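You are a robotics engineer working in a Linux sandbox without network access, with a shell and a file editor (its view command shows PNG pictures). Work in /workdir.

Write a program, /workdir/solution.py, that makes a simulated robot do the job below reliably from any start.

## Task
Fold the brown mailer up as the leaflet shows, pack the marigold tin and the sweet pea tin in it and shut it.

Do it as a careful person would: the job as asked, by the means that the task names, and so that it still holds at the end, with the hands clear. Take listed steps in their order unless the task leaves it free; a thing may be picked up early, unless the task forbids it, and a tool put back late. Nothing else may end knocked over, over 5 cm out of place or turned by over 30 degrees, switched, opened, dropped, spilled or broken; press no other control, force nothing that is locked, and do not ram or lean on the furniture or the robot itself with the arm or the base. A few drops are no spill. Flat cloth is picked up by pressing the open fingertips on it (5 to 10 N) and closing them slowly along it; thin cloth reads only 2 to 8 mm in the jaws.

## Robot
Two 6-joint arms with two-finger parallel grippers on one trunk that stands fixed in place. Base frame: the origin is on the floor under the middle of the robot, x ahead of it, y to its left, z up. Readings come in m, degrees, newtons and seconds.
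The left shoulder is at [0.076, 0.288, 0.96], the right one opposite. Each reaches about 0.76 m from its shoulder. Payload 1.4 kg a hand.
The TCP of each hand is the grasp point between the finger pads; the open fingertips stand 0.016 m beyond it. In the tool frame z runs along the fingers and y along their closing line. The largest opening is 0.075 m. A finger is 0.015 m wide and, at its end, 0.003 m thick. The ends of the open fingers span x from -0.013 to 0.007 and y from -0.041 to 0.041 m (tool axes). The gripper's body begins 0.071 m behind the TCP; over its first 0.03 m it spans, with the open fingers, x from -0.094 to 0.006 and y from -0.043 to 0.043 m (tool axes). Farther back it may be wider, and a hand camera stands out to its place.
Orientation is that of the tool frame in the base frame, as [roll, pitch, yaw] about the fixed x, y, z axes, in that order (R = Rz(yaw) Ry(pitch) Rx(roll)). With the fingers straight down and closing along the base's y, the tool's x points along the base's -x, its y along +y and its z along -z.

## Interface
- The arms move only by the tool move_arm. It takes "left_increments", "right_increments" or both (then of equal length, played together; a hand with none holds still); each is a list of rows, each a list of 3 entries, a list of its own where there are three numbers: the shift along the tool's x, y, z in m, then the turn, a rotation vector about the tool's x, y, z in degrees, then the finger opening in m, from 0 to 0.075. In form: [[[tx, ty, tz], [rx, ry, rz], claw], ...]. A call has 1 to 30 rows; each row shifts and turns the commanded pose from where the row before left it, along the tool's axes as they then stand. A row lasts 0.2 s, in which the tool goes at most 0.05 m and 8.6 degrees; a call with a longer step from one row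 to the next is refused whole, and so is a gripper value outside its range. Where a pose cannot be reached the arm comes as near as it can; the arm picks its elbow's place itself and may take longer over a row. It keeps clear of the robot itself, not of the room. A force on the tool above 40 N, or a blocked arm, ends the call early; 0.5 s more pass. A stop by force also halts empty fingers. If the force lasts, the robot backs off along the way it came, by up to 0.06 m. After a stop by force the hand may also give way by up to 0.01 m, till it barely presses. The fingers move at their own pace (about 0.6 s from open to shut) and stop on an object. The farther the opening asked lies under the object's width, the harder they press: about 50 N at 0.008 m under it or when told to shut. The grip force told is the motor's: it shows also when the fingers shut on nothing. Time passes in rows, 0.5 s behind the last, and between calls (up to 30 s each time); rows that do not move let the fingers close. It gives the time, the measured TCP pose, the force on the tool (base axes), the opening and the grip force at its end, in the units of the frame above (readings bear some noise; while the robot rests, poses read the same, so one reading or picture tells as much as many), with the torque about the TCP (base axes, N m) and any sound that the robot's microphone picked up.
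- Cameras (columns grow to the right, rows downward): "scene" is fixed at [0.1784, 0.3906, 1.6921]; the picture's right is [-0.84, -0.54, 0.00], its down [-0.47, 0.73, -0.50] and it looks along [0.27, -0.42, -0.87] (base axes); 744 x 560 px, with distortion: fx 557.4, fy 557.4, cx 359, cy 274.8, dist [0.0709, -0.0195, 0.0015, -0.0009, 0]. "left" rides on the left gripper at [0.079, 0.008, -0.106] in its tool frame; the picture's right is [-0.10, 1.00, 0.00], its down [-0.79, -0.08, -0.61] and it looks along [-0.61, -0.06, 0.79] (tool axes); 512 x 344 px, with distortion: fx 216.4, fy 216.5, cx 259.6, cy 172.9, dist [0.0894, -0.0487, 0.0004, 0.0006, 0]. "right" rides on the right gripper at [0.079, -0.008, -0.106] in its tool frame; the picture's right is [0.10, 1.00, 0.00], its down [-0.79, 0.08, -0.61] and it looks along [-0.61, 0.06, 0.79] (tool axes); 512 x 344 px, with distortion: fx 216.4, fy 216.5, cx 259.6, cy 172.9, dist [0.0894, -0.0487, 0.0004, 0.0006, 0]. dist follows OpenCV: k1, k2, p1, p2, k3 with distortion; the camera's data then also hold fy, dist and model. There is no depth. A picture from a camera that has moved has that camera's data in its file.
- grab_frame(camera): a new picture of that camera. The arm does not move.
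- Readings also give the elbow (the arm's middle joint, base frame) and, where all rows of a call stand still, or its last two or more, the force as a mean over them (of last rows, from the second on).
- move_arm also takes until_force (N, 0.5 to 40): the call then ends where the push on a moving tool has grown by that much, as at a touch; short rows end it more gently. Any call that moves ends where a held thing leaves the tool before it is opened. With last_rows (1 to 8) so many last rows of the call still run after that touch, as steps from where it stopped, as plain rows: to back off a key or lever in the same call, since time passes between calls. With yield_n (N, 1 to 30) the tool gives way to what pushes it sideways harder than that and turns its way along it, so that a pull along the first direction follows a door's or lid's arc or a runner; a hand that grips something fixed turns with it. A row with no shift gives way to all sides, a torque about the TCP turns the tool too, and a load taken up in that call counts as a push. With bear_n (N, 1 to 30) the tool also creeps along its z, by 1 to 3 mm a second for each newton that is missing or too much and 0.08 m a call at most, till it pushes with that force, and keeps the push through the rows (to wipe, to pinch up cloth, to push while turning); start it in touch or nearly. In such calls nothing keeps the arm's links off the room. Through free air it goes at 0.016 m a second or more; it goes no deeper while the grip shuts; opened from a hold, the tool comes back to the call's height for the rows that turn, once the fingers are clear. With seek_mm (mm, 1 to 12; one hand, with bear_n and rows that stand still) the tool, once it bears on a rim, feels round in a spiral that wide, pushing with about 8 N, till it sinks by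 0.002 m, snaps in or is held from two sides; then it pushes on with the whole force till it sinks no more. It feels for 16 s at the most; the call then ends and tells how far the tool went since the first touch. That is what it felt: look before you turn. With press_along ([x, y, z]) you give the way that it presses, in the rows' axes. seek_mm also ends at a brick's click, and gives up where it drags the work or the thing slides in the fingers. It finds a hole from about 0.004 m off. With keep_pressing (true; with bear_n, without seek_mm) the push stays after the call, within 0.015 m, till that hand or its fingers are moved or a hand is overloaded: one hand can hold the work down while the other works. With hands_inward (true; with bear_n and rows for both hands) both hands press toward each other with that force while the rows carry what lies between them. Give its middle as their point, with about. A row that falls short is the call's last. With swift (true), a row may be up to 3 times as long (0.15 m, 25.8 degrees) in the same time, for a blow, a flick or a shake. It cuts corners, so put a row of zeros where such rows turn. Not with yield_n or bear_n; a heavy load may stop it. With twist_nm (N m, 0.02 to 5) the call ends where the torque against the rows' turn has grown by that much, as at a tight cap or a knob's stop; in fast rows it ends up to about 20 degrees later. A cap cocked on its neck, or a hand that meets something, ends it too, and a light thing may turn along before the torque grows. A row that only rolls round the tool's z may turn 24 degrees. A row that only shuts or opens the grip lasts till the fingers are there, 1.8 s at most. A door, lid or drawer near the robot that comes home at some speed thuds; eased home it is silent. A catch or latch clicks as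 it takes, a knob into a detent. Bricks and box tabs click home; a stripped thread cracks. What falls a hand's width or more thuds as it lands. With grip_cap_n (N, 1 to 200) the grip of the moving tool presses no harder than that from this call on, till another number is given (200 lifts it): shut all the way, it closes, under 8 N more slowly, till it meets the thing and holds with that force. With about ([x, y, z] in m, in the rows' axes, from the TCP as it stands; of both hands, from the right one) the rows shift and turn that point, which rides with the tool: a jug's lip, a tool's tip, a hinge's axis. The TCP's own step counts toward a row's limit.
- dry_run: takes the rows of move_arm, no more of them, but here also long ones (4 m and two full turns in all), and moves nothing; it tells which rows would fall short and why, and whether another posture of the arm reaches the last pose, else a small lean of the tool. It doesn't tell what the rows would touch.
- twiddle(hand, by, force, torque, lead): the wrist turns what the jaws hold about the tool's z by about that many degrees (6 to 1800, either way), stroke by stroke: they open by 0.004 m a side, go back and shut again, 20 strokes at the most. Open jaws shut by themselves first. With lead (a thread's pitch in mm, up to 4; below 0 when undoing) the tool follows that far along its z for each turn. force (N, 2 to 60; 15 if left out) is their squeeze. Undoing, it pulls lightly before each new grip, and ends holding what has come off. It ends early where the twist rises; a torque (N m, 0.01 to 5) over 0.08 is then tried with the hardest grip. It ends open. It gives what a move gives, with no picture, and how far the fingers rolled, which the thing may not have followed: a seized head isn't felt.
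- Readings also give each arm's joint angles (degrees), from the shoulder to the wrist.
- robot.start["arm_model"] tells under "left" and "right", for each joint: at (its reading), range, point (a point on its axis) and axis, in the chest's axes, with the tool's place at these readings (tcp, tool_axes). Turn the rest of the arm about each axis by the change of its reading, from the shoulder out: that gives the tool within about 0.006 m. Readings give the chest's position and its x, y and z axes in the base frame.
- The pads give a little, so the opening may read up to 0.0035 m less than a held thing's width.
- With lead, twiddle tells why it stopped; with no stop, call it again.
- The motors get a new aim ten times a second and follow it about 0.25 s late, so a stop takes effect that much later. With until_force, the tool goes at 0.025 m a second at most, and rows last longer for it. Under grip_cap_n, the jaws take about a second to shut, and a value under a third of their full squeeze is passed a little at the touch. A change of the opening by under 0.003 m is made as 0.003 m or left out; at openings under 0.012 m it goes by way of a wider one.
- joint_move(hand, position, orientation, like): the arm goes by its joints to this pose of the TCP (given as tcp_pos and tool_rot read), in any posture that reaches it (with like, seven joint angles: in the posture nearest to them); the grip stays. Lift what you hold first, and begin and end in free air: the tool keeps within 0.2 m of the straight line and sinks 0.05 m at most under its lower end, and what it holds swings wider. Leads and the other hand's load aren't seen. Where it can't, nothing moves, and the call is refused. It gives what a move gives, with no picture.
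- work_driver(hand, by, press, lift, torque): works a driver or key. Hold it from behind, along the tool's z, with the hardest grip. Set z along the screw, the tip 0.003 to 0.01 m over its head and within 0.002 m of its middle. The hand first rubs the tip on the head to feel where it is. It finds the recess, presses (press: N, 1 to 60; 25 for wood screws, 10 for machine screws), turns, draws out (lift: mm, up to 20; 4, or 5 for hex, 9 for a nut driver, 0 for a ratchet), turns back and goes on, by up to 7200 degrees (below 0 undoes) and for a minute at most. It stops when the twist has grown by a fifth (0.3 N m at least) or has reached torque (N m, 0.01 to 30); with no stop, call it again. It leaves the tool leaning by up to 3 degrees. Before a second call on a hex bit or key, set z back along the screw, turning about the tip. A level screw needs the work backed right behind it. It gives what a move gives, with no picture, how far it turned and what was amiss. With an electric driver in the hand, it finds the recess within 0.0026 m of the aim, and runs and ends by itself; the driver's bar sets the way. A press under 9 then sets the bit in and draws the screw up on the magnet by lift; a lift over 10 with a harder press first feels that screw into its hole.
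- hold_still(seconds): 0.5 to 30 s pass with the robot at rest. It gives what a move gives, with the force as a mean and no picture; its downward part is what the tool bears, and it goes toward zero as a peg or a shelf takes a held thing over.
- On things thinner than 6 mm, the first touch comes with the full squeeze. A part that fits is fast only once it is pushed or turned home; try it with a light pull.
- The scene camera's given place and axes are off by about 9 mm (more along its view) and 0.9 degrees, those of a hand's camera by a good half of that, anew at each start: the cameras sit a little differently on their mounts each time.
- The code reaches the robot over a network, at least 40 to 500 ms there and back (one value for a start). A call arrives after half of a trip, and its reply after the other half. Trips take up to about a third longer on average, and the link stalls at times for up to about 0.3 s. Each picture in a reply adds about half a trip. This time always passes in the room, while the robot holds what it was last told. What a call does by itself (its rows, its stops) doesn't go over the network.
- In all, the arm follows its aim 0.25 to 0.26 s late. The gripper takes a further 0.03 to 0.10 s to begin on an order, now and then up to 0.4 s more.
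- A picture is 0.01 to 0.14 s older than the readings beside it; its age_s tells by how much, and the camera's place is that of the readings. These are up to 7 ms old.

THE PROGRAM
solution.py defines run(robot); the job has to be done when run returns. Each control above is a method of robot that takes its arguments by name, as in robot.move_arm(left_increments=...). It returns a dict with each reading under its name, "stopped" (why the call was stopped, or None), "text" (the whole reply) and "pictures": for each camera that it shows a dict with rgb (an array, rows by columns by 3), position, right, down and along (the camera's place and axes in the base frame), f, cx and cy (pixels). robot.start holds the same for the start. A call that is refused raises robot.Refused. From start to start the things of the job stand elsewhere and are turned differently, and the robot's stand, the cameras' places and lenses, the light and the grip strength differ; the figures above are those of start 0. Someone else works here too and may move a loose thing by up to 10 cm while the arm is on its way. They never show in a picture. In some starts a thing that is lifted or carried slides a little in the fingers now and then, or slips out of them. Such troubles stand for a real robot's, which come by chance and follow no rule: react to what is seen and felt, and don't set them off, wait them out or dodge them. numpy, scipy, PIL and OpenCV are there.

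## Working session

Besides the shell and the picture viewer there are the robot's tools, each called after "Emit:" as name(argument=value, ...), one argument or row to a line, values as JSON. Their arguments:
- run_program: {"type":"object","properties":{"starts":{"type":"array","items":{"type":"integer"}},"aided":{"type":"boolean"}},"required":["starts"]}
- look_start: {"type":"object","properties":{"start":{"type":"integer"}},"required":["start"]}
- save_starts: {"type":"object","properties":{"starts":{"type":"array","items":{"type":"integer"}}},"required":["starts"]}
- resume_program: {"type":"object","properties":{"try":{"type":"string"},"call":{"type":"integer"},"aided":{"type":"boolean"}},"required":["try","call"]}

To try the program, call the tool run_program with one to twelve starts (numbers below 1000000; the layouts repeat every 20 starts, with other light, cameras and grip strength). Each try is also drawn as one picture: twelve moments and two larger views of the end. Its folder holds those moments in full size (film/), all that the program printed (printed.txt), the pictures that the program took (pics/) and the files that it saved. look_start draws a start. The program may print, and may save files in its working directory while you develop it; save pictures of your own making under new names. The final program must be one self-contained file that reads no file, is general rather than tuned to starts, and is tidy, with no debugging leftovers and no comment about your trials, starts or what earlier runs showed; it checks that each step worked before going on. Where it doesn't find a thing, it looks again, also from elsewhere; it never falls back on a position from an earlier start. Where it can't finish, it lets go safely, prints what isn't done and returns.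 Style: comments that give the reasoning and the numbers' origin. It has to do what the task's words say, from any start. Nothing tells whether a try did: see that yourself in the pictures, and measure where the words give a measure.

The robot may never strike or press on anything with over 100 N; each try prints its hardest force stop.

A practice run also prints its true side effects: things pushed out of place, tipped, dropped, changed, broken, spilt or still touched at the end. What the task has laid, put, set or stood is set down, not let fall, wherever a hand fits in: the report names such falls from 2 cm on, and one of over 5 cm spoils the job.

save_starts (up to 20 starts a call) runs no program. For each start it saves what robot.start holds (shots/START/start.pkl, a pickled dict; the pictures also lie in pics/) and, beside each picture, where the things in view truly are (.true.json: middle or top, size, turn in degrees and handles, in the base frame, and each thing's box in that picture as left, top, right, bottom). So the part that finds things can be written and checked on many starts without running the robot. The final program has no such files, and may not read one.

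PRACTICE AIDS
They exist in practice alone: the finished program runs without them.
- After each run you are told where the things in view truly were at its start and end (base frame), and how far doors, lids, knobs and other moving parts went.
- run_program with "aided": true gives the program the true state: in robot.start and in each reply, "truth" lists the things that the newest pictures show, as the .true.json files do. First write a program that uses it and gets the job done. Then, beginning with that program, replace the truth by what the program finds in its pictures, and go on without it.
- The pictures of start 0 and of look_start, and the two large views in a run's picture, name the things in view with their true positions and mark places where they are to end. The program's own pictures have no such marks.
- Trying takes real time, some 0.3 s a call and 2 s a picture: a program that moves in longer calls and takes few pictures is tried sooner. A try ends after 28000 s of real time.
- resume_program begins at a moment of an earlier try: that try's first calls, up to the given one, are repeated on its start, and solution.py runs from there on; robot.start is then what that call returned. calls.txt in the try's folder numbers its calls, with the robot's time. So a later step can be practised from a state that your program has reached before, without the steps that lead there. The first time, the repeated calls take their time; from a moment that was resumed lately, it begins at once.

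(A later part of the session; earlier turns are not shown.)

View /workdir/runs/074_start9/film.png

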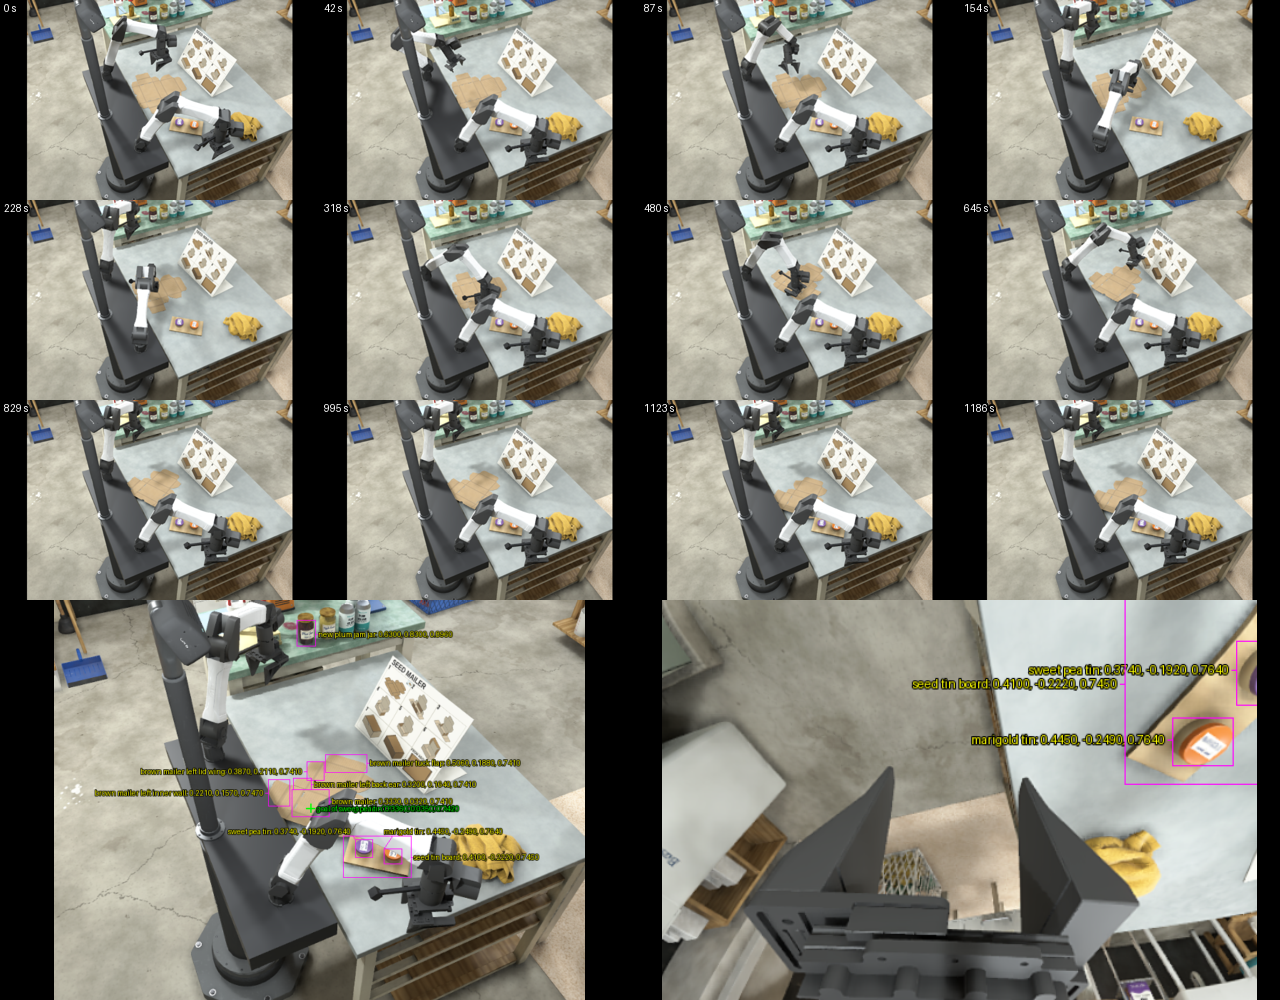

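```bash
cd /workdir/src; wc -c *.py | tail -1; cat a_geom.py a_hand.py b_arm.py
```

```text
137113 total
import re
from collections import defaultdict, namedtuple
from contextlib import suppress
from copy import copy
from functools import cache, partial
from itertools import chain, compress, product

import cv2
import numpy as np
from scipy.ndimage import map_coordinates
from scipy.optimize import least_squares
from scipy.spatial.distance import cdist
from scipy.spatial.transform import Rotation

# All lengths are in mm and all angles in degrees; the robot's metres are converted where they come in.
X, Y, Z = np.eye(3)


class Trouble(Exception):
    """A step did not work out."""


class NoWay(Trouble):
    """A move could not be planned; nothing has moved."""


def vec(*parts):
    return np.array(parts, float)


def unit(v):
    v = np.asarray(v, float)
    return v / np.linalg.norm(v)


def sin(angle):
    return np.sin(np.radians(angle))


def cos(angle):
    return np.cos(np.radians(angle))


def angle_of(x, y):
    return np.degrees(np.arctan2(y, x))


def turn(axis, angle):
    """Rotation matrix about a unit axis, or one for each of many angles."""
    x, y, z = axis
    cross, angle = np.array([[0, -z, y], [z, 0, -x], [-y, x, 0]]), np.asarray(angle)[..., None, None]
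    return np.eye(3) + sin(angle) * cross + (1 - cos(angle)) * (cross @ cross)


def from_rotvec(v):
    angle = np.linalg.norm(v)
    return turn(np.asarray(v) / angle, angle) if angle > 1e-12 else np.eye(3)


def to_rotvec(R):
    return Rotation.from_matrix(R).as_rotvec(degrees=True)


def pose(position, R=np.eye(3)):
    T = np.zeros(np.shape(R)[:-2] + (4, 4))
    T[..., :3, :3], T[..., :3, 3], T[..., 3, 3] = R, position, 1
    return T


def inverse(T):
    return pose(-T[:3, :3].T @ T[:3, 3], T[:3, :3].T)


def apply(T, points):
    return np.asarray(points, float) @ T[:3, :3].T + T[:3, 3]


def nudge(T, six):
    """The pose shifted and turned about its own origin, both along the outer axes."""
    return pose(T[:3, 3] + six[:3], from_rotvec(six[3:]) @ T[:3, :3])


def difference(A, B):
    """The nudge that takes pose A to pose B."""
    return np.r_[B[:3, 3] - A[:3, 3], to_rotvec(B[:3, :3] @ A[:3, :3].T)]


def pieces(A, B, step, swing):
    """Into how many pieces the way from A to B must be cut to keep within a step and a swing."""
    d = difference(A, B)
    return max(1, int(np.ceil(max(np.linalg.norm(d[:3]) / step, np.linalg.norm(d[3:]) / swing) - 1e-6)))


def raised(T, height):
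    return pose(T[:3, 3] + height * Z, T[:3, :3])


# The hand in the tool's frame, as blocks from corner to corner: body, motor with wrist, and camera on its stalk.
BLOCKS = np.array([[(-94, -43, -101), (7, 43, -71)], [(-80, -36, -205), (-8, 36, -101)],
                   [(0, -23, -122), (97, 23, -90)]], float)
HAND_CORNERS = np.array([corner for block in BLOCKS for corner in product(*block.T)] + [(0, 0, 16)])
# A finger flares out behind its tip: how far behind, how wide toward -x, and how thick.
FLARE = np.array([(0, 18, 33, 44, 57, 65), (6, 18, 32, 44, 65, 94), (2.3, 5, 9.5, 15, 25, 25)])
# Radii of balls round the wrist's motors and up the forearm to the elbow, where the robot keeps its arms well apart.
BALLS = vec(38, 38, 48, 55, 90, 118, 128)
SPHERE = np.array([unit(p) for p in product((-1, 0, 1), repeat=3) if any(p)])
BEAM = 135      # the robot keeps its hands ahead of this x, clear of the beam that carries the arms
BEAM_POINTS = np.array(list(product(np.linspace(-90, 165, 8), np.linspace(-450, 450, 22), (815, 885))))
FINGER = 2.3    # thickness of a fingertip
NOTCH = 3.2     # the jaws take no smaller step than 3 mm
WEDGE = 55      # the lowest tilt at which the hand's body still clears the table


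def jaws(out, tilt=0, lean=0, spin=0):
    """Tool axes for fingers that close along `out`, leant across that line and then tilted toward `out`."""
    upright = np.c_[np.cross(out, -Z), out, -Z] @ turn(Z, spin)
    return turn(np.cross(Z, out), tilt) @ turn(out, -lean) @ upright


def hand_clearance(T, gap, points):
    """About how far the points stay from the hand. Fingertips are placed more surely, and get 6 mm for free."""
    local = (points - T[:3, 3]) @ T[:3, :3]
    local = local[abs(local[:, 1]) < 80]
    blocks = np.maximum(BLOCKS[:, :1] - local, local - BLOCKS[:, 1:]).max(2)
    x, y, back = local[:, 0], abs(local[:, 1]) - gap / 2, 16 - local[:, 2]
    wide, thick = (np.interp(back, FLARE[0], part) for part in FLARE[1:])
    fingers = np.max([-back, back - 87, x - 7, 0.75 * (-x - wide), -y, 0.9 * (y - thick)], 0)
    fingers = np.where(fingers > 0, fingers + np.interp(back, (20, 60), (6, 0)), fingers - 3)
    return min(blocks.min(initial=37), fingers.min(initial=37))


def wrist_clearance(balls, points, table):
    """How far the points and the table stay from wrist and forearm."""
    nearest = np.linalg.norm(points[:, None] - balls, axis=2).min(0, initial=200)
    return (np.minimum(nearest, balls[:, 2] - table) - BALLS).min()


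def block_points(count):
    return [np.array(list(product(*np.linspace(low, high, count).T))) for low, high in BLOCKS]


@cache
def hand_points(gap, count=5):
    """Points all over the hand, `count` along each edge of its blocks."""
    return np.vstack(block_points(count) + [(x, side * (gap / 2 + thick), 16 - back) for side in (-1, 1)
                                            for back, wide, thick in FLARE.T
                                            for x in np.linspace(7, -wide, 2 + int(wide * count / 75))])


def arm_points(T, gap, balls):
    return np.vstack([apply(T, hand_points(gap))] + [middle + radius * SPHERE for middle, radius in zip(balls, BALLS)])


def hand_parts(gap):
    """The hand as convex parts, each given by points on it: body, motor, fingers and, last, the camera."""
    body, motor, camera = block_points(5)
    flare = np.vstack([FLARE.T, FLARE.T[-1] + 22 * X])
    fingers = [np.array([(x, side * (gap / 2 + y), 17 - back) for back, wide, thick in flare[k:k + 2]
                         for x in (8, -wide - 2) for y in (-1.5, thick + 2)]) for side in (-1, 1) for k in range(6)]
    return [body * [1, 1.1, 1], motor, *fingers, camera]


JOINTS = [0, 1, 3, 4, 5, 6]     # the third of the seven readings is a dummy without range


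class Chain:
    """An arm's kinematics, from the model that the robot hands over."""

    def __init__(self, start, hand):
        model = start["arm_model"][hand]
        chest = pose(1000 * np.array(start["chest position"]), np.array(start["chest axes"]).T)
        self.home = np.array(model["at"])[JOINTS]
        self.limits = np.array(model["range"])[JOINTS] + [4, -4]      # the robot stops some degrees short
        self.points = apply(chest, 1000 * np.array(model["point"])[JOINTS])
        self.axes = np.array([unit(chest[:3, :3] @ a) for a in np.array(model["axis"])[JOINTS]])
        axes = Rotation.from_matrix(chest[:3, :3] @ np.array(model["tool_axes"]).T).as_matrix()
        self.tool = pose(apply(chest, 1000 * np.array(model["tcp"])), axes)
        T, points, axes = self.links(vec(0, 0, 0, 0, 90, 0))      # the arm stretched straight up
        self.upright = np.array(points)
        self.sense = axes[0][2]         # the left arm counts its first, fifth and sixth joint the other way round
        self.wrist = apply(inverse(T), vec(*self.upright[5, :2], self.upright[4, 2]))

    def links(self, q):
        """The tool's pose, and a point and the direction of each joint's axis."""
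        R, p, points, axes = np.eye(3), np.zeros(3), [], []
        for point, axis, angle in zip(self.points, self.axes, np.moveaxis(q - self.home, -1, 0)):
            points.append(R @ point + p)
            axes.append(R @ axis)
            R = R @ turn(axis, angle)
            p = points[-1] - R @ point
        return pose(p, R) @ self.tool, points, axes

    def forward(self, q):
        return self.links(q)[0]

    def jacobian(self, q):
        """The tool's pose, and its shift (mm) and turn (degrees) per degree of each joint."""
        T, points, axes = self.links(q)
        return T, np.vstack([np.radians(np.cross(axes, T[:3, 3] - points)).T, np.transpose(axes)])

    def rough(self, poses):
        """Joint angles for many poses at once, in closed form, and how many degrees the elbow is from straight."""
        foot, shoulder, elbow, forearm, wrist = self.upright[:5]
        R = poses[..., :3, :3]
        x, y, z = np.moveaxis(poses[..., :3, 3] + R @ self.wrist - vec(*foot[:2], shoulder[2]), -1, 0)
        heading = angle_of(x, y)
        across = R[..., 1, :] * cos(heading)[..., None] - R[..., 0, :] * sin(heading)[..., None]
        pitch = angle_of(R[..., 2, 2], R[..., 0, 2] * cos(heading) + R[..., 1, 2] * sin(heading)) % 360
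        out = np.hypot(x, y) - (shoulder - foot)[0] - (wrist - forearm)[2] * sin(pitch)
        up = z - (wrist - forearm)[2] * cos(pitch)
        a, b = np.linalg.norm(elbow - shoulder), np.linalg.norm(forearm - elbow)
        stretch = (out ** 2 + up ** 2 - a * a - b * b) / (2 * a * b)
        bend = np.degrees(np.arccos(np.clip(stretch, -1, 1)))
        q2 = angle_of(up, out) - angle_of(a + b * cos(bend), b * sin(bend))
        q3 = bend - angle_of((forearm - elbow)[2], (forearm - elbow)[0])
        side, roll = -np.degrees(np.arcsin(np.clip(across[..., 2], -1, 1))), angle_of(across[..., 1], across[..., 0])
        q = np.stack([self.sense * heading, q2, q3, pitch - q2 - q3, 90 + self.sense * side, self.sense * roll], -1)
        return q, bend - 100 * np.maximum(stretch - 1, 0)

    def balls(self, poses):
        """Middles of the balls round wrist and forearm. The wrist's motors stand out in the arm's plane, not the hand's."""
        wrist = poses[..., :3, 3] + poses[..., :3, :3] @ self.wrist
        ahead = (wrist - self.upright[0]) * [1, 1, 0]
        ahead /= np.linalg.norm(ahead, axis=-1, keepdims=True)
        pitch = angle_of(poses[..., 2, 2], (poses[..., :3, 2] * ahead).sum(-1))[..., None]
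        along, outward = sin(pitch) * ahead + cos(pitch) * Z, sin(pitch) * Z - cos(pitch) * ahead
        foot, shoulder, top = self.upright[:3]
        lift = self.rough(poses)[0][..., 1:2]
        elbow = vec(*foot[:2], shoulder[2]) + (shoulder - foot)[0] * ahead + (top - shoulder)[2] * (sin(lift) * ahead + cos(lift) * Z)
        forearm = np.linspace(wrist - 74 * along, elbow, 5)
        return np.stack([wrist + 45 * outward, wrist + 78 * outward, *forearm], -2)

    def solve(self, goal, q, limits=(-360, 360)):
        """Joint angles for a pose, and by how much they miss it (a degree counts as 3 mm)."""
        weight = vec(1, 1, 1, 3, 3, 3)
        for _ in range(50):
            T, J = self.jacobian(q)
            miss = difference(T, goal) * weight
            if np.linalg.norm(miss) < 0.02:
                break
            J = J * weight[:, None]
            step = np.linalg.solve(J.T @ J + 0.005 * np.eye(6), J.T @ miss)
            q = np.clip(q + step * min(1, 20 / abs(step).max()), *limits)
        return q, np.linalg.norm(miss)


class Arm:
    """One arm, moved by where its fingers truly are.

    Each joint is a spring behind a dead band of friction. So the command leads every joint by that
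    dead band in the way it has to go, and further by the wind-up that a wanted push takes.
    """

    STIFFNESS = np.radians(vec(80, 80, 80, 10, 10, 10))     # N m per degree: read torque over lag

    def __init__(self, robot, hand):
        self.robot, self.hand = robot, hand
        self.chain = Chain(robot.start, hand)
        self.offset = np.zeros(6)       # true joint angles less the read ones
        self.clicks, self.partner = 0, None
        self.read(robot.start)
        self.take_command(self.told)
        self.unsure = True
        self.lead = {way: way * vec(0.2, 0.7, 0.5, 0.3, 0.35, 0.4) for way in (-1, 1)}
        self.opening = 75.0
        self.extra = 0.0
        self.load = np.zeros((0, 3))    # points of a carried thing, in the tool's frame
        self.mount = self.given_mount = inverse(self.told) @ camera_pose(robot.start["pictures"][hand])

    def read(self, reply):
        get = lambda name: np.array(reply[f"{self.hand}_{name}"], float)
        told = pose(1000 * get("tcp_pos"), Rotation.from_euler("xyz", get("tool_rot"), degrees=True).as_matrix())
        self.q = self.chain.solve(told, get("joint angles")[JOINTS])[0]      # finer than the joints' readings
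        self.told = told
        self.clicks += str(reply.get("heard")).count("click")
        self.force, self.torque = get("wrist_force"), get("torque")
        self.gap, self.grip = 1000 * float(get("opening")), float(get("grasp_force"))

    def pose(self):
        return self.chain.forward(self.q + self.offset)

    def goal(self):
        return self.chain.forward(self.aim + self.offset)

    def joints_for(self, T, near):
        q, miss = self.chain.solve(T, near + self.offset, self.chain.limits.T + self.offset)
        return q - self.offset, miss

    def slack(self, poses):
        """Degrees that the tightest joint has to spare at each pose; nearness to the robot's beam counts alike."""
        q, bend = self.chain.rough(poses)
        q = q - self.offset
        slack = np.minimum(np.minimum(q - self.chain.limits[:, 0], self.chain.limits[:, 1] - q).min(1), (bend - 20) / 2)
        rearmost = lambda poses: (poses[:, 0, :3] @ HAND_CORNERS.T).min(1) + poses[:, 0, 3]
        near = (slack > -10) & (rearmost(poses) < BEAM + 60)
        slack[near] = np.minimum(slack[near], (rearmost(self.chain.forward(q[near])) - BEAM) / 2)   # it guards the read pose
        return slack

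    def parts(self, with_camera):
        """The arm as convex parts, as they hide things in a picture."""
        T, joints, _ = self.chain.links(self.q + self.offset)
        spine = np.vstack([np.linspace(a, b, 8) for a, b in zip(joints[:4], joints[1:5])])
        links = [np.vstack([a + 52 * SPHERE, b + 52 * SPHERE]) for a, b in zip(spine, spine[1:])]
        return links + [apply(T, part) for part in hand_parts(self.gap)[:None if with_camera else -1]]

    def balls_in(self, frame, T):
        return apply(inverse(frame), self.chain.balls(frame @ T))

    def command_for(self, q, push):
        lead = np.where(self.way > 0, self.lead[1], self.lead[-1]) * abs(self.way)
        J = self.chain.jacobian(q)[1]
        torque = np.degrees(J[:3].T) @ push[:3] / 1000 + J[3:].T @ push[3:]
        return self.chain.forward(q + lead + torque / self.STIFFNESS)

    def move(self, path, opening=None, force=(0, 0, 0), at=16 * Z, step=30, swing=7, free=False, **options):
        """Follows poses in rows of at most `step` and `swing`; `opening` and `force` may be given per pose."""
        path = [path] if isinstance(path, np.ndarray) else path
        openings = np.broadcast_to(self.opening if opening is None else opening, len(path))
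        forces = np.broadcast_to(force, (len(path), 3))
        orders, last, before = [], self.goal(), self.q
        for T, gap, force in zip(path, openings, forces):
            push = np.r_[force, np.cross(T[:3, :3] @ at, force) / 1000]
            count = max(pieces(last, T, step, swing), int(np.linalg.norm(push - self.push) / 3))
            for k in range(1, count + 1):
                q, miss = self.joints_for(nudge(last, difference(last, T) * k / count), self.aim)
                if miss > 2:
                    raise Trouble(f"the {self.hand} arm cannot reach its place")
                self.way = np.where(abs(q - self.aim) > 0.03, np.sign(q - self.aim), self.way)
                self.aim = q
                between = float(self.opening + (gap - self.opening) * k / count)
                orders.append((self.command_for(q, self.push + (push - self.push) * k / count), between))
            last, self.opening, self.push = T, float(gap), push
        self.send(orders, options, min(45, 1.3 * step))
        if free:
            self.learn(before)

    def posture(self, T):
        q, miss = self.joints_for(T, self.chain.rough(T)[0] - self.offset)
        if miss > 1:
            raise Trouble(f"the {self.hand} arm cannot reach its place")
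        return q

    def between(self, first, last):
        """Poses along a move by the joints, which stay within their ranges on the way."""
        count = int(abs(last - first).max() / 4) + 1
        return [self.chain.forward(self.offset + q) for q in np.linspace(first, last, count + 1)[1:]]

    def travel(self, T, opening=None):
        self.move(self.between(self.aim, self.posture(T)), opening, step=45, swing=8, free=True)

    def send(self, orders, options, step=45):
        """Plays (command, opening) pairs as rows, within the 50 mm and 8.6 degrees that a row may have."""
        for _ in range(len(orders) // 10 + 5):
            orders = [(nudge(a, difference(a, b) * k / count), gap)
                      for a, (b, gap) in zip([self.command] + [T for T, _ in orders], orders)
                      for count in [pieces(a, b, step, 8)] for k in range(1, count + 1)]
            rows = []
            for T, gap in orders[:30]:
                row, self.command = inverse(self.command) @ T, T
                rows.append([(row[:3, 3] / 1000).tolist(), to_rotvec(row[:3, :3]).tolist(), gap / 1000])
            reply = self.robot.move_arm(**{f"{self.hand}_increments": rows}, **options)
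            self.read(reply)
            halt = reply["stopped"] or next((text for key, text in reply.items() if "out of reach" in key), None)
            # Card that gives way between the fingers is reported as a lost thing; that is no reason to stop.
            lost = re.search(r"row (\d+).*left the tool", halt or "")
            if reply["stopped"]:
                self.partner.recover(reply)
            if halt:
                self.command, self.unsure = self.told, True
                if not lost:
                    break
            orders = orders[int(lost[1]) - 1 if lost else 30:]
            if not orders:
                return
        self.take_command(self.command)
        raise Trouble(f"the {self.hand} arm stopped: {halt}")

    def recover(self, reply):
        """A stop of the other arm also sets this one's command to where it is, which ends a push; so push anew."""
        self.read(reply)
        wanted, self.command, self.unsure = self.command, self.told, True
        if self.push.any():
            self.send([(wanted, self.opening)], {}, 15)
        else:
            self.take_command(self.told)

    def take_command(self, T):
        self.command, self.aim = T, self.chain.solve(T, self.q)[0]
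        self.way, self.push = np.zeros(6), np.zeros(6)

    def make_sure(self):
        """A stop leaves the command only roughly known; a move by the joints, in free air, sets it exactly."""
        if self.unsure:
            T = self.chain.forward(self.aim)
            angles = Rotation.from_matrix(T[:3, :3]).as_euler("xyz", degrees=True)
            self.read(self.robot.joint_move(hand=self.hand, position=(T[:3, 3] / 1000).tolist(),
                                            orientation=angles.tolist(), like=np.insert(self.aim, 2, 0).tolist()))
            self.take_command(T)
            self.unsure = False

    def learn(self, before):
        """After a move through free air, what a joint trails its command by is its dead band."""
        lag = self.chain.solve(self.command, self.q)[0] - self.q
        for k in np.nonzero((self.q - before) * self.way > 0.1)[0]:
            self.adapt(k, 0.6 * (lag[k] - self.lead[int(self.way[k])][k]))

    def adapt(self, joint, change):
        """Friction and sag account for 1.2 degrees at most; more would mean that the hand has met something."""
        lead = self.lead[int(self.way[joint])]
        lead[joint] = np.clip(lead[joint] + change, -1.2, 1.2)

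    def settle(self, tolerance=0.8):
        """In free air, leads the joints that are still off the rest of their way."""
        for _ in range(4):
            miss = difference(self.pose(), self.goal())
            if np.linalg.norm(miss[:3]) < tolerance and np.linalg.norm(miss[3:]) < tolerance / 2:
                return
            off = self.aim - self.q
            self.way = np.where(abs(off) > 0.04, np.sign(off), 0)
            self.send([(self.command_for(self.aim, self.push), self.opening)], {})
            for k in np.nonzero(self.way)[0]:
                self.adapt(k, 0.8 * (self.aim[k] - self.q[k]))
```

```bash
cd /workdir/src; cat f_plan.py g_strokes.py | head -c 29500
```

```text
class Thing:
    """Something that stands on the table, as a block with rounded corners, whose sides may lean back."""

    def __init__(self, place, half, radius, height, lean=0):
        self.place, self.half, self.radius, self.height, self.lean = place, half, radius, height, lean

    def beside(self, points):
        local = (points[..., :2] - self.place[:2, 3]) @ self.place[:2, :2]
        out = abs(local) - self.half
        return np.linalg.norm(np.maximum(out, 0), axis=-1) + np.minimum(out.max(-1), 0) - self.radius

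    def distance(self, points):
        up = points[..., 2] - TABLE
        return np.maximum(self.beside(points) + self.lean * up, up - self.height)


def room_among(things, poses, points):
    """For each pose, how far the points that ride on it stay from all things, up to 40 mm."""
    room, middle = np.full(len(poses), 40.0), (points.min(0) + points.max(0)) / 2
    for thing in things:
        size = np.linalg.norm(points - middle, axis=1).max()
        near = thing.distance(poses[:, :3, :3] @ middle + poses[:, :3, 3]) < size + 40
        placed_points = points @ poses[near, :3, :3].transpose(0, 2, 1) + poses[near, None, :3, 3]
        room[near] = np.minimum(room[near], thing.distance(placed_points).min(1))
    return room


def arm_room(things, arm, poses, gap):
    """The same for a hand with its wrist and forearm."""
    balls = arm.chain.balls(poses)
    return np.min([room_among(things, poses, hand_points(gap, 3))] +
                  [(thing.distance(balls) - BALLS).min(1) for thing in things], 0)


class Key:
    """A moment of a stroke, in the box's frame: the middle between the fingertips and how the hand is swung
    about it, the opening, the force to exert, the fold angles by then, and whether the tips touch anything.
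    A stroke that slides the box also says how far that has `moved` by then."""

    def __init__(self, point, swing=np.eye(3), gap=0, force=(0, 0, 0), angles=None, touching=True, moved=np.eye(4)):
        self.frame, self.gap, self.force = moved @ pose(point, swing), gap, vec(*force)
        self.angles, self.touching, self.moved = angles or {}, touching, moved

    def in_the_way(self, points, T):
        """The points that the hand, at pose T, is not meant to touch: not those at its tips or between its jaws."""
        if not self.touching:
            return points
        x, y, z = ((points - T[:3, 3]) @ T[:3, :3]).T
        at_tips = x ** 2 + (abs(y) - self.gap / 2) ** 2 + (z - 16) ** 2 < 17 ** 2
        return points[~(at_tips | (0 < self.gap < 15) & (abs(y) < 11) & (z > -60))]


def grasp(R, shift=(0, 0, 0)):
    """The tool's pose in a key's frame, set so that the lowest corner of the 10 x 5 mm tips is on its level."""
    return pose(shift + (5 * abs(R[2, 0]) + 2.3 * abs(R[2, 1])) * Z - 16 * R[:, 2], R)


def leanings(out, leans, cost=0.15, shifts=((0, 0, 0),)):
    """Grasps that close along `out`, each with its cost: the less it leans, the better."""
    least = min(map(np.linalg.norm, shifts))
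    return [(grasp(jaws(out, 0, lean, spin), shift), cost * abs(lean) + 0.03 * (np.linalg.norm(shift) - least))
            for lean in leans for spin in (0, 180) for shift in shifts]


def pointings(tilts, shifts=((0, 0, 0),), cost=0.1):
    """Grasps for shut fingers that only press, and so may come from any side."""
    return [(grasp(jaws(turn(Z, way) @ X, tilt, 0, spin), shift), cost * tilt + 0.03 * np.linalg.norm(shift))
            for tilt in tilts for way in range(0, 360, 15 if tilt else 45) for spin in range(0, 360 if tilt else 45, 45)
            for shift in shifts]


NO_GO = -99.0


def merit_of(slack, room):
    """Up to 12 degrees of slack in the joints and 12 mm of room count; under 1 and 3 it is not tried."""
    return np.where((slack >= 1) & (room >= 3), np.minimum(slack, 12) + np.minimum(room, 12) - 12, NO_GO)


class Stroke:
    """What a hand does in one go: named runs of keys, and the grasps that might do for them."""

    def __init__(self, grasps, **runs):
        self.grasps, self.costs = np.array([G for G, _ in grasps]), np.array([cost for _, cost in grasps])
        self.runs = runs
        self.keys = [key for run in runs.values() for key in run]
        self.checked = self.keys[:1] + [key for run in runs.values() for key in run[(len(run) - 1) % 3::3]]

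    def among(self, angles):
        """Notes where the card stands at each key, given the folds that the stroke leaves alone."""
        cards, rims = ([apply(key.moved, card_points({**angles, **key.angles}, points)) for key in self.checked]
                       for points in (GRIDS, RIMS))
        self.raised = [points[points[:, 2] > 4] for points in cards]      # what lies flat counts as table
        self.rim = thinned(np.vstack(rims), 8)
        return self

    def reach(self, arm, boxes, bench, usable, keys):
        """The slack and the room among other things, for each place of the box and each usable grasp."""
        slack, room = np.full((2, len(boxes), len(self.grasps)), NO_GO)
        place, which = np.nonzero(np.broadcast_to(usable, slack.shape))
        least, roll = np.full(len(place), 99.0), None
        for key in keys:
            poses = boxes[place] @ key.frame @ self.grasps[which]
            now, before, roll = arm.slack(poses), roll, arm.chain.rough(poses)[0][:, 5]
            if before is not None:
                now[abs(roll - before) > 150] = NO_GO       # the roll would jump from one end of its range to the other
            if key.touching and key.frame[2, 3] < 4:
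                now[poses[:, 0, 3] < bench.edge + 15 + key.gap / 2] = NO_GO     # there is no table under the tips
            least = np.minimum(least, now)
            place, which, roll, least = (part[least >= 1] for part in (place, which, roll, least))
        slack[place, which], room[place, which] = least, 40
        for key in self.checked:
            around = arm_room(bench.things.values(), arm, boxes[place] @ key.frame @ self.grasps[which], key.gap)
            room[place, which] = np.minimum(room[place, which], around - 6)     # their places are less sure
            place, which = (part[around >= 9] for part in (place, which))
        return slack, room

    def room(self, G, arm=None, box=None, busy=()):
        """How far a grasp keeps from card and table, and from `busy`: what the other hand's work sweeps."""
        least = 12
        if any(hand_clearance(self.keys[2].frame @ G, 0, points[::15]) < 3 for points in busy):      # a quick first test
            return 0
        for key, points in zip(self.checked, self.raised):
            T = key.frame @ G
            points = key.in_the_way(np.vstack([points, *(busy if key.touching else ())]), T)
            least = min(least, hand_clearance(T, key.gap, points), apply(T, HAND_CORNERS[:-1])[:, 2].min())
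            if arm:
                least = min(least, wrist_clearance(arm.balls_in(box, T), points, 0))
            if least < 3:
                break
        return least

    def chart(self, arms, boxes, bench):
        """For each arm, the merit of the best grasp at each of many places of the box."""
        card = np.array([self.room(G) for G in self.grasps])
        found = [self.reach(arm, boxes, bench, card >= 3, self.checked) for arm in arms]
        return [(merit_of(slack, np.minimum(room, card)) - self.costs).max(1) for slack, room in found]

    def choose(self, arm, box, bench, busy=(), shy=0):
        """The best grasp at one place, with its merit. `shy` is a cost per mm for keeping toward the other arm."""
        (slack,), (room,) = self.reach(arm, box[None], bench, True, self.keys)
        toward = arm.chain.sense * (box @ self.keys[-1].frame @ self.grasps @ vec(0, 0, -120, 1))[:, 1]
        shyness = shy * (toward - toward.min())
        bound, best, chosen = merit_of(slack, room) - self.costs - shyness, NO_GO, (NO_GO, None)
        for k in np.argsort(-bound):
            if bound[k] <= best + 0.5:
                break
            merit = merit_of(slack[k], min(room[k], self.room(self.grasps[k], arm, box, busy))) - self.costs[k]
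            if merit - shyness[k] > best:
                best, chosen = merit - shyness[k], (merit, self.grasps[k])
        return chosen

    def swept(self, arm, box, G):
        """All that the arm and the card pass through."""
        return thinned(np.vstack(self.raised + [arm_points(key.frame @ G, key.gap, arm.balls_in(box, key.frame @ G))
                                                for key in self.checked]))


class Step:
    """A part of the job that is done with the box in one place: one hand's stroke, while the other may hold.
    If the box cannot be moved afterwards, the place has to suit the step that comes `then` as well."""

    def __init__(self, angles, stroke, hold=None, hands=("left", "right"), then=None):
        self.stroke, self.hold, self.hands, self.then = stroke.among(angles), hold and hold.among(angles), hands, then

    def chart(self, boxes, bench):
        """A quick rating of many places. The holding hand is only asked to be able to reach the floor."""
        arms, merits = [bench.arms[hand] for hand in self.hands], np.full(len(boxes), NO_GO)
        free = bench.margin(boxes, self.stroke.rim) > 15
        ratings = self.stroke.chart(arms, boxes[free], bench)
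        for arm, rating in zip(arms, ratings) if self.hold else ():
            far = np.linalg.norm(boxes[free, :2, 3] - arm.partner.chain.points[0, :2], axis=1)
            rating -= np.interp(far, (480, 620, 680), (0, 6, 99))
        merits[free] = np.max(ratings, 0)
        return np.minimum(merits, self.then.chart(boxes, bench)) if self.then else merits

    def plan(self, box, bench, margin=6):
        """(merit, grip for the stroke, grip for the holding hand) at one place, or None."""
        plans, following = [], self.then.plan(box, bench) if self.then else (np.inf,)
        if not following or bench.margin(box[None], self.stroke.rim)[0] <= margin:
            return None
        for arm in map(bench.arms.get, self.hands):
            tried = None
            for shy in (0, 0.04, 0.2):
                merit, G = self.stroke.choose(arm, box, bench, shy=shy)
                if G is None or np.array_equal(G, tried):
                    continue
                grip, tried = Grip(bench, arm, self.stroke, G), G
                if not self.hold:
                    plans.append((min(merit, following[0]), grip, None))
                    break
                held, H = self.hold.choose(arm.partner, box, bench, [self.stroke.swept(arm, box, G)])
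                if H is not None:
                    plans.append((min(merit, held + 6), grip, Grip(bench, arm.partner, self.hold, H)))
                if held > 0:
                    break
        return max(plans, key=lambda plan: plan[0], default=None)


FRONT, BACK = -Y, Y


def side_of(name):
    return 1 if name.startswith("right") else -1


def tilted(out, tilt):
    return turn(np.cross(Z, out), tilt)


def blend(table, count):
    """Rows of numbers filled in evenly, `count` steps from each given row to the next."""
    table = np.array(table, float)
    return [row for a, b in zip(table, table[1:]) for row in np.linspace(a, b, count + 1)[1:]]


def prise_stroke(name, edge, out, length):
    """Starts a flap that lies flat. One fingertip presses the card at the crease, the other stands on the table
    and is shut against the flap's edge; then the hand rolls about the crease and friction carries the edge up."""
    wide, press = length + 6 * NOTCH, 14 * -Z
    level = tilted(out, 3)      # the outer tip stands lower, by the card's thickness

    def key(gap, reach, swing, height=CARD, **more):
        pivot = edge + (reach - gap - FINGER) * out + height * Z
        return Key(pivot + swing @ out * (gap / 2 + FINGER), swing, gap, **more)

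    rolls = [key(length - 2 * NOTCH, 0, tilted(out, -a), force=0.5 * press, angles={name: a}) for a in (3, 24, 37)]
    return Stroke(leanings(out, range(-30, 31, 6), 0.3),
                  above=[key(wide, 6, level, 45, touching=False)], near=[key(wide, 6, level, 10)],
                  land=[key(wide, 6, level, force=press)],
                  shut=[key(wide - k * NOTCH, max(0, 6 - k * NOTCH), level, force=press) for k in range(1, 9)],
                  start=rolls[:2], lift=rolls[2:], free=[key(wide, 16, tilted(out, -37), force=0.3 * press, angles={name: 14})],
                  away=[key(wide, 16, tilted(out, -t), h, angles={name: 14}) for t, h in ((37, 12), (18, 50))])


def hold_stroke(spot, shifts):
    """Shut fingertips press the floor on the table, hard enough for some 7 N of friction."""
    above = [Key(spot + 75 * Z, touching=False)]
    return Stroke(pointings(range(0, 56, 11), shifts), above=above, near=[Key(spot + 10 * Z)],
                  press=[Key(spot), Key(spot + CARD * Z, force=-12 * Z)], away=[Key(spot + 10 * Z)] + above)


def wedge_runs(edge, out):
    """Shut fingers, laid low, slide under an edge that has been prised up."""
    key = lambda reach, height, **more: Key(edge + reach * out + (height + 2.4) * Z, tilted(out, WEDGE), **more)
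    return dict(above=[key(16, 45, touching=False)], near=[key(12, 8), key(7, 0.5)], under=[key(-5, 0.5)])


def wall_key(name, out, along, radius, angle, tilt, pushing=True, **others):
    """A fingertip on the outer face of the front or back wall."""
    angles = {name: angle, **others}
    point, way = on_panel(name, angles, along, out[1] * (53.5 + radius), FINGER)
    # The crease takes about 50 N mm to start and twice that when folded right over; past 140 degrees
    # the flat ears meet the side flaps and have to be bent back as well.
    torque = 45 + 0.35 * angle + 7.5 * max(angle - 138, 0)
    return Key(point, tilted(out, tilt), force=pushing * way * torque / radius, angles=angles)


def overfold_runs(name, out, along, first, others=lambda angle: {}):
    """Card springs back by up to 66 degrees, so a wall that is to stand has to go to about 150."""
    key = lambda angle, pushing: wall_key(name, out, along, 41, angle, 50, pushing, **others(angle))
    stands = {name: 91, **others(91), **{f'{side} {name} ear': -30 for side in ('left', 'right')}}
    back = [key(a, False) for a in np.linspace(155, 70, 9)]
    for left in back[-3:]:
        left.angles = stands
    clear = vec(along, 0, 0) + 90 * out
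    return dict(over=[key(a, True) for a in np.linspace(first, 172, 13)], back=back,
                away=[Key(clear + h * Z, tilted(out, 50), angles=stands, touching=False) for h in (40, 70)])


def front_stroke():
    along = 25      # beside the notch
    rise = [wall_key("front", FRONT, along, *row) for row in blend([(47, 5, WEDGE), (46, 35, WEDGE), (42, 65, 50)], 4)]
    return Stroke(leanings(FRONT, range(-30, 31, 10)), **wedge_runs(vec(along, -105.4, 0), FRONT), rise=rise,
                  **overfold_runs("front", FRONT, along, 72))


def back_stroke():
    """The back wall has no free edge. So the fingertip lifts the tuck's edge, and slides down under lid and
    wall as these get steep enough to make room for the hand."""
    rise = []
    for v, back, lid, tuck in blend([(252, 0, 0, 12), (250, 16, 15, 15), (200, 24, 22, 12), (155, 46, 21, 12),
                                     (97, 66, 8, 12)], 5):
        angles = dict(back=back, lid=lid, tuck=tuck)
        point, way = on_panel("tuck" if v > 209.8 else "lid" if v > 105.4 else "back", angles, 0, v, FINGER)
        rise.append(Key(point, tilted(BACK, WEDGE), force=way * (60 + 0.35 * back) / (v - 53.5), angles=angles))
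    # In the end the lid comes to lie on the hand that holds the floor, and gives a little there.
    lid = lambda angle: dict(lid=np.clip(132 - angle, -33, 6), tuck=np.clip(140 - angle, -14, 11))
    return Stroke(leanings(BACK, range(-30, 31, 10)), **wedge_runs(vec(0, 257, 0), BACK), rise=rise,
                  **overfold_runs("back", BACK, 0, 72, lid))


def ear_stroke(name, angles):
    """A fingertip sweeps the ear round its upright crease, and so far on that it springs back to square.

    It pushes low down and leans away from the ear: a push higher up would tip the wall in and jam the ear on the
    side flap. Behind, the hand has to come in under the lid's wing, and turns along to bring its wide side past it.
    """
    side, wall = side_of(name), -1 if "front" in name else 1

    def key(radius, angle, now, torque=0, height=None, **more):
        turned = max(angle, 0)
        height = np.interp(angle, (-40, 0, 70, 150), (20, 10, 10, 22)) if height is None else height
        point, way = on_panel(name, {**angles, name: angle}, side * (83.4 + radius), wall * (53.5 + height), 5)
        heading, tilt = (17 - 0.43 * turned, 42 + 0.08 * turned) if wall > 0 else (0.3 * turned - 35, 35)
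        swing = turn(Z, side * heading) @ tilted(side * X, tilt)
        return Key(point, swing, force=way * torque / radius, angles={name: now}, **more)

    rest = angles.get(name, 0)
    return Stroke(leanings(side * X, range(-10, 11, 5), 0.2) if wall > 0 else pointings((0, 8), cost=0.3),
                  above=[key(42, rest - 22, rest, height=72, touching=False)],
                  near=[key(40, rest - 22, rest, touching=False)],
                  over=[key(38, a, a + 10, 15 + 0.15 * a) for a in np.linspace(rest, 155, 15)],
                  back=[key(38, a, max(a + 10, 85)) for a in np.linspace(140, 55, 7)],
                  away=[key(55, 50, 85, height=h, touching=False) for h in (30, 75)])


def side_angles(side, outer, top, inner):
    """Once a side flap is upright, it holds the ears square, and they hold the front and back wall."""
    held = dict.fromkeys(("front", "back", f"{side} front ear", f"{side} back ear"), 90) if outer >= 90 else {}
    return {**held, f"{side} outer": min(outer, 90), f"{side} top": top, f"{side} inner": inner}


def flap_key(side, radius, outer, top, inner, tilt, gap=0, off=0, **more):
    """The inner fingertip on the side flap's last panel, or `off` it."""
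    out, angles = side_of(side) * X, side_angles(side, outer, top, inner)
    point, way = on_panel(f"{side} inner", {**angles, f"{side} outer": outer}, out[0] * (142.7 + radius), 0, 1.2 + off)
    swing, force = tilted(out, tilt), (off == 0) * way * (35 + 0.25 * inner) / radius
    return Key(point + swing @ out * (gap + FINGER) / 2, swing, gap, force, angles, **more)


def side_grasps(side):
    return leanings(side_of(side) * X, range(-48, 49, 6), 0.1, [(0, v, 0) for v in (-20, -10, 0, 10, 20)])


def flap_stroke(side):
    """Raises the side flap until the outer wall stands against the ears. Let go, it sinks back to about 50 degrees."""
    out, sunk = side_of(side) * X, (50, 14, 14)
    rise = blend([(45, 0, 0, 12, WEDGE), (44, 25, 6, 17, WEDGE), (42, 60, 16, 26, 45), (38, 95, 30, 30, 30)], 5)
    return Stroke(side_grasps(side), **wedge_runs(193 * out, out), rise=[flap_key(side, *row) for row in rise],
                  back=[flap_key(side, *row, off=2) for row in blend([rise[-1], (35, *sunk, 35)], 5)],
                  away=[flap_key(side, r, *sunk, 35, off=25, touching=False) for r in (35, 60)])


def roll_stroke(side, angles):
    """The inner of two open fingers rolls the flap over the ears. The jaws come down astride the wall, which takes
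    the inner wall down. Shut lightly and slid down the wall, they drag its tabs into the floor's slots."""
    out, now = side_of(side) * X, np.minimum([angles[f"{side} {part}"] for part in ("outer", "top", "inner")], (88, 28, 24))

    def astride(height, gap, top, inner, down=0):
        """The outer finger lies along the wall's outer face, at u = 86.5."""
        return Key((86.5 - gap / 2) * out + height * Z, gap=gap, force=-down * Z, angles=side_angles(side, 90, top, inner))

    over = blend([(27, *now, 30), (27, 92, 28, 24, 20), (27, 92, 48, 42, 5), (28, 92, 58, 52, 0)], 5)
    done = side_angles(side, 90, 90, 90)
    return Stroke(side_grasps(side), above=[flap_key(side, 70, *now, 30, 46, 25, touching=False)],
                  near=[flap_key(side, 27, *now, 30, 46, 18, touching=False)],
                  over=[flap_key(side, *row, 46) for row in over],
                  down=[astride(32, 40, 66, 62, 2), astride(15, 37, 74, 70, 2)],
                  shut=[astride(h, gap, 94 - 0.55 * gap, 94.5 - 0.65 * gap) for h, gap in ((15, 27), (24, 17), (27, 7))],
                  home=[astride(h, 6.5, 90, 90, down) for h, down in ((25, 10), (21, 14))],
                  away=[Key(83.3 * out + h * Z, gap=30, angles=done, touching=h < 50) for h in (22, 75)])


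def wing_stroke(side, angles):
    """The front one of two open fingers sweeps the wing round, low down so that the lid does not fold instead.
    Then the other finger is behind the lid, and the jaws fold the wing right over."""
    name, sign, lid = f"{side} wing", side_of(side), angles["lid"]

    def key(fold, radius, gap, give=0, height=44, off=0, **more):
        folds = {"back": 90, "lid": lid + give, name: fold}
        point, way = on_panel(name, folds, sign * (78 + radius), 105.4 + height, 1.5 + off)
        force = (off == 0 and fold < 135) * way * (35 + 0.2 * fold) / radius
        return Key(point + (gap + FINGER) / 2 * BACK, gap=gap, force=force, angles=folds, **more)

    rest = angles.get(name, 0)
    sweep = blend([(rest, 28, 48, 0, 36), (max(rest, 35), 30, 48, 14, 38), (max(rest, 65), 32, 48, 12, 42),
                   (100, 31, 48, 4, 44), (125, 29, 42, 0, 44)], 3)
    shut = [key(fold, 28, gap) for fold, gap in ((140, 22), (160, 12), (172, 6))]
    away = [Key(vec(sign * u, 40, w), gap=70, angles={name: 95}, touching=u < 120) for u, w in ((62, 92), (100, 105), (135, 135))]
    above, near = (key(rest, 28, 48, 0, 36, 18, touching=False) for _ in range(2))
    above.frame[:3, 3] += 40 * sign * X + 30 * Z
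    return Stroke(leanings(BACK, [sign * lean for lean in range(-80, -49, 5)], 0), above=[above], near=[near],
                  sweep=[key(*row) for row in sweep], shut=shut, away=away)


def tuck_stroke(angles):
    """The jaws take the tuck by its faces and bend it to 105 degrees. It must not go further: it is the tuck's
    spring against the front wall that keeps the lid shut. The lid is bent back meanwhile, which spares the wrist
    a wide swing and leaves room for packing."""
    def key(lid, tuck, radius=31, gap=CARD, **more):
        folds = dict(back=90, lid=lid, tuck=tuck)
        T = panel_poses(folds)["tuck"]
        return Key(apply(T, (0, 209.8 + radius, CARD / 2)), T[:3, :3] @ turn(X, -90), gap, angles=folds, **more)

    lid, tuck = angles["lid"], angles["tuck"]
    return Stroke(leanings(Y, range(-60, 61, 10), 0.05, [(u, 0, 0) for u in (-40, 0, 40)]),
                  above=[key(lid, tuck, 80, gap=55, touching=False)], near=[key(lid, tuck, gap=55)], shut=[key(lid, tuck)],
                  bend=[key(*row) for row in blend([(lid, tuck), (-62, 105)], 10)],
                  back=[key(*row) for row in blend([(-62, 105), (-29, 58)], 5)],
                  away=[key(-29, 58, r, gap=40, touching=r < 50) for r in (31, 80)])


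def tin_stroke(spot, grasps, opening, lift):
    """Down to a tin's place and up again, with the fingertips at half its height."""
    key = lambda height: Key(spot + (TIN_HEIGHT / 2 + height) * Z, gap=opening, touching=False)
    return Stroke(grasps, above=[key(lift)], near=[key(30), key(8)], down=[key(0)], away=[key(0), key(30), key(lift)])


def tin_grasps(axes):
    """The pads' middles, 6 mm behind the tips, lie on the tin's axis."""
    return [(grasp(R, 6 * R[:, 2] * [1, 1, 0]), 12 + 12 * R[2, 2]) for R in axes]


def tuck_key(lid, tuck, spare=6, off=0, **more):
    """The front finger on the tuck's outer face, or `off` it; the hand so tilted that the other is `spare` over the lid."""
    folds, gap, radius = dict(back=90, lid=lid, tuck=tuck), 38, 31
    point, way = on_panel("tuck", folds, 0, 209.8 + radius, 1 + off)
    swing = tilted(FRONT, np.degrees(np.arcsin((radius * sin(tuck) + spare) / gap)) + lid - 90)
    force = (off == 0) * way * np.clip(0.045 * (tuck - 55), 0, 2.3)
    return Key(point + swing @ BACK * gap / 2, swing, gap, force, folds, **more)


def lower_stroke(angles):
    """Folds the lid half down, so that it springs back to about 25 degrees and leaves room for a hand behind it."""
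    def key(lid, tuck, off=0, **more):
        point = on_panel("tuck", dict(back=90, lid=lid, tuck=tuck), 0, 209.8 + 34, FINGER + off)[0]
        return Key(point, tilted(FRONT, 0.3 * (lid + tuck) - 14), angles=dict(lid=lid, tuck=tuck), **more)

    lid, tuck = angles["lid"], angles["tuck"]
    return Stroke(leanings(FRONT, range(-40, 41, 10), 0.1), above=[key(lid, tuck, 40, touching=False)],
                  near=[key(lid, tuck, 12, touching=False)], draw=[key(*row) for row in blend([(lid, tuck), (58, tuck + 12)], 10)],
                  away=[key(a, tuck, off) for a, off in ((50, 2), (38, 2), (25, 4), (25, 45))])


def lid_stroke(angles):
    """The front one of two open fingers bends the tuck in while the other keeps the lid from rising; the tuck's edge
    clears the front wall from a bend of 102 degrees on. Once it is inside, the finger on top presses the lid home.

    At first the lid has to give way faster than the tuck, or the fingertip would slip toward the crease.
    """
    def on_top(lid, tilt, gap, off=0, down=0, **more):
        folds, swing = dict(back=90, lid=lid, tuck=180 - lid), tilted(FRONT, tilt)
        return Key(on_panel("lid", folds, 0, 195, off)[0] + swing @ FRONT * gap / 2, swing, gap, -down * Z, folds, **more)

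    lid, tuck = angles["lid"], angles["tuck"]
    low = min(lid + 22, 53)
    draw = blend([(lid, tuck, 6), (low, tuck + 13, 5), (low + 2, 85, 3), (low + 4, 109, 0), (69, 109, 0)], 4)
    return Stroke(leanings(FRONT, range(-40, 41, 10), 0.1), above=[tuck_key(lid, tuck, off=40, touching=False)],
                  near=[tuck_key(lid, tuck, off=12, touching=False)], draw=[tuck_key(*row) for row in draw],
                  press=[on_top(69, 14, 38, 0, 1), on_top(72, 8, 50, 0, 1), on_top(81, 8, 50, 0, 3), on_top(90, 8, 50, 0, 5)],
                  away=[on_top(90, 8, 50, off, touching=off < 50) for off in (0, 10, 60)])


def stop_stroke():
    """Shut fingertips stand against the back wall, so that the box cannot slide away from a push on the tuck."""
    key = lambda off, height, **more: Key(vec(0, 54.3 + off, height), **more)
    clear = [key(15, 35, touching=False), key(30, 70, touching=False)]
    return Stroke(pointings(range(11, 67, 11)), above=clear[1:], near=clear[:1], press=[key(3, 35)], away=clear)


def carry_stroke(way, sides=False):
    """The jaws take the front wall, or a finished side wall, by its faces, and slide the box along `way`,
    its poses in its present frame. With a way that goes nowhere they just hold it."""
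    key = lambda height, moved=np.eye(4), gap=CARD, **more: Key((27 + height) * Z, gap=gap, moved=moved, **more)
    grasps = leanings(FRONT, range(-50, 51, 10), 0.1, [(u, -54, 0) for u in (-45, -25, 25, 45)])
    grasps += leanings(X, range(-50, 51, 10), 0.1, [(u, v, 0) for u in (-83, 83) for v in (-25, 0)]) * sides
    return Stroke(grasps, above=[key(55, gap=40, touching=False)], near=[key(0, gap=40)], shut=[key(0)],
                  slide=[key(3, T) for T in way[:-1]] + [key(0, way[-1])],
                  away=[key(height, way[-1], gap=30, touching=height == 0) for height in (0, 55)])


def drag_stroke(way, spots):
    """Open fingertips press the flat blank at one of some spots, and draw it along `way`, its poses in its present frame.

    It takes both tips to turn it, and friction along the line between them would tip the soft wrist and lift one.
    So they stand abreast, like a cart's wheels.
    """
    key = lambda height, moved=np.eye(4), **more: Key(height * Z, gap=70, moved=moved, **more)
    abreast = lambda spot: unit(np.cross(Z, apply(way[0], spot) - apply(inverse(way[0]), spot)) + 1e-6 * X)
    press = -13 * Z
    return Stroke([each for spot in spots for each in leanings(abreast(spot), range(-36, 37, 9), 0.15, [spot])],
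                  above=[key(50, touching=False)], near=[key(10)], press=[key(CARD, force=press)],
                  slide=[key(CARD, T, force=press) for T in way], away=[key(h, way[-1]) for h in (CARD, 10, 50)])
```

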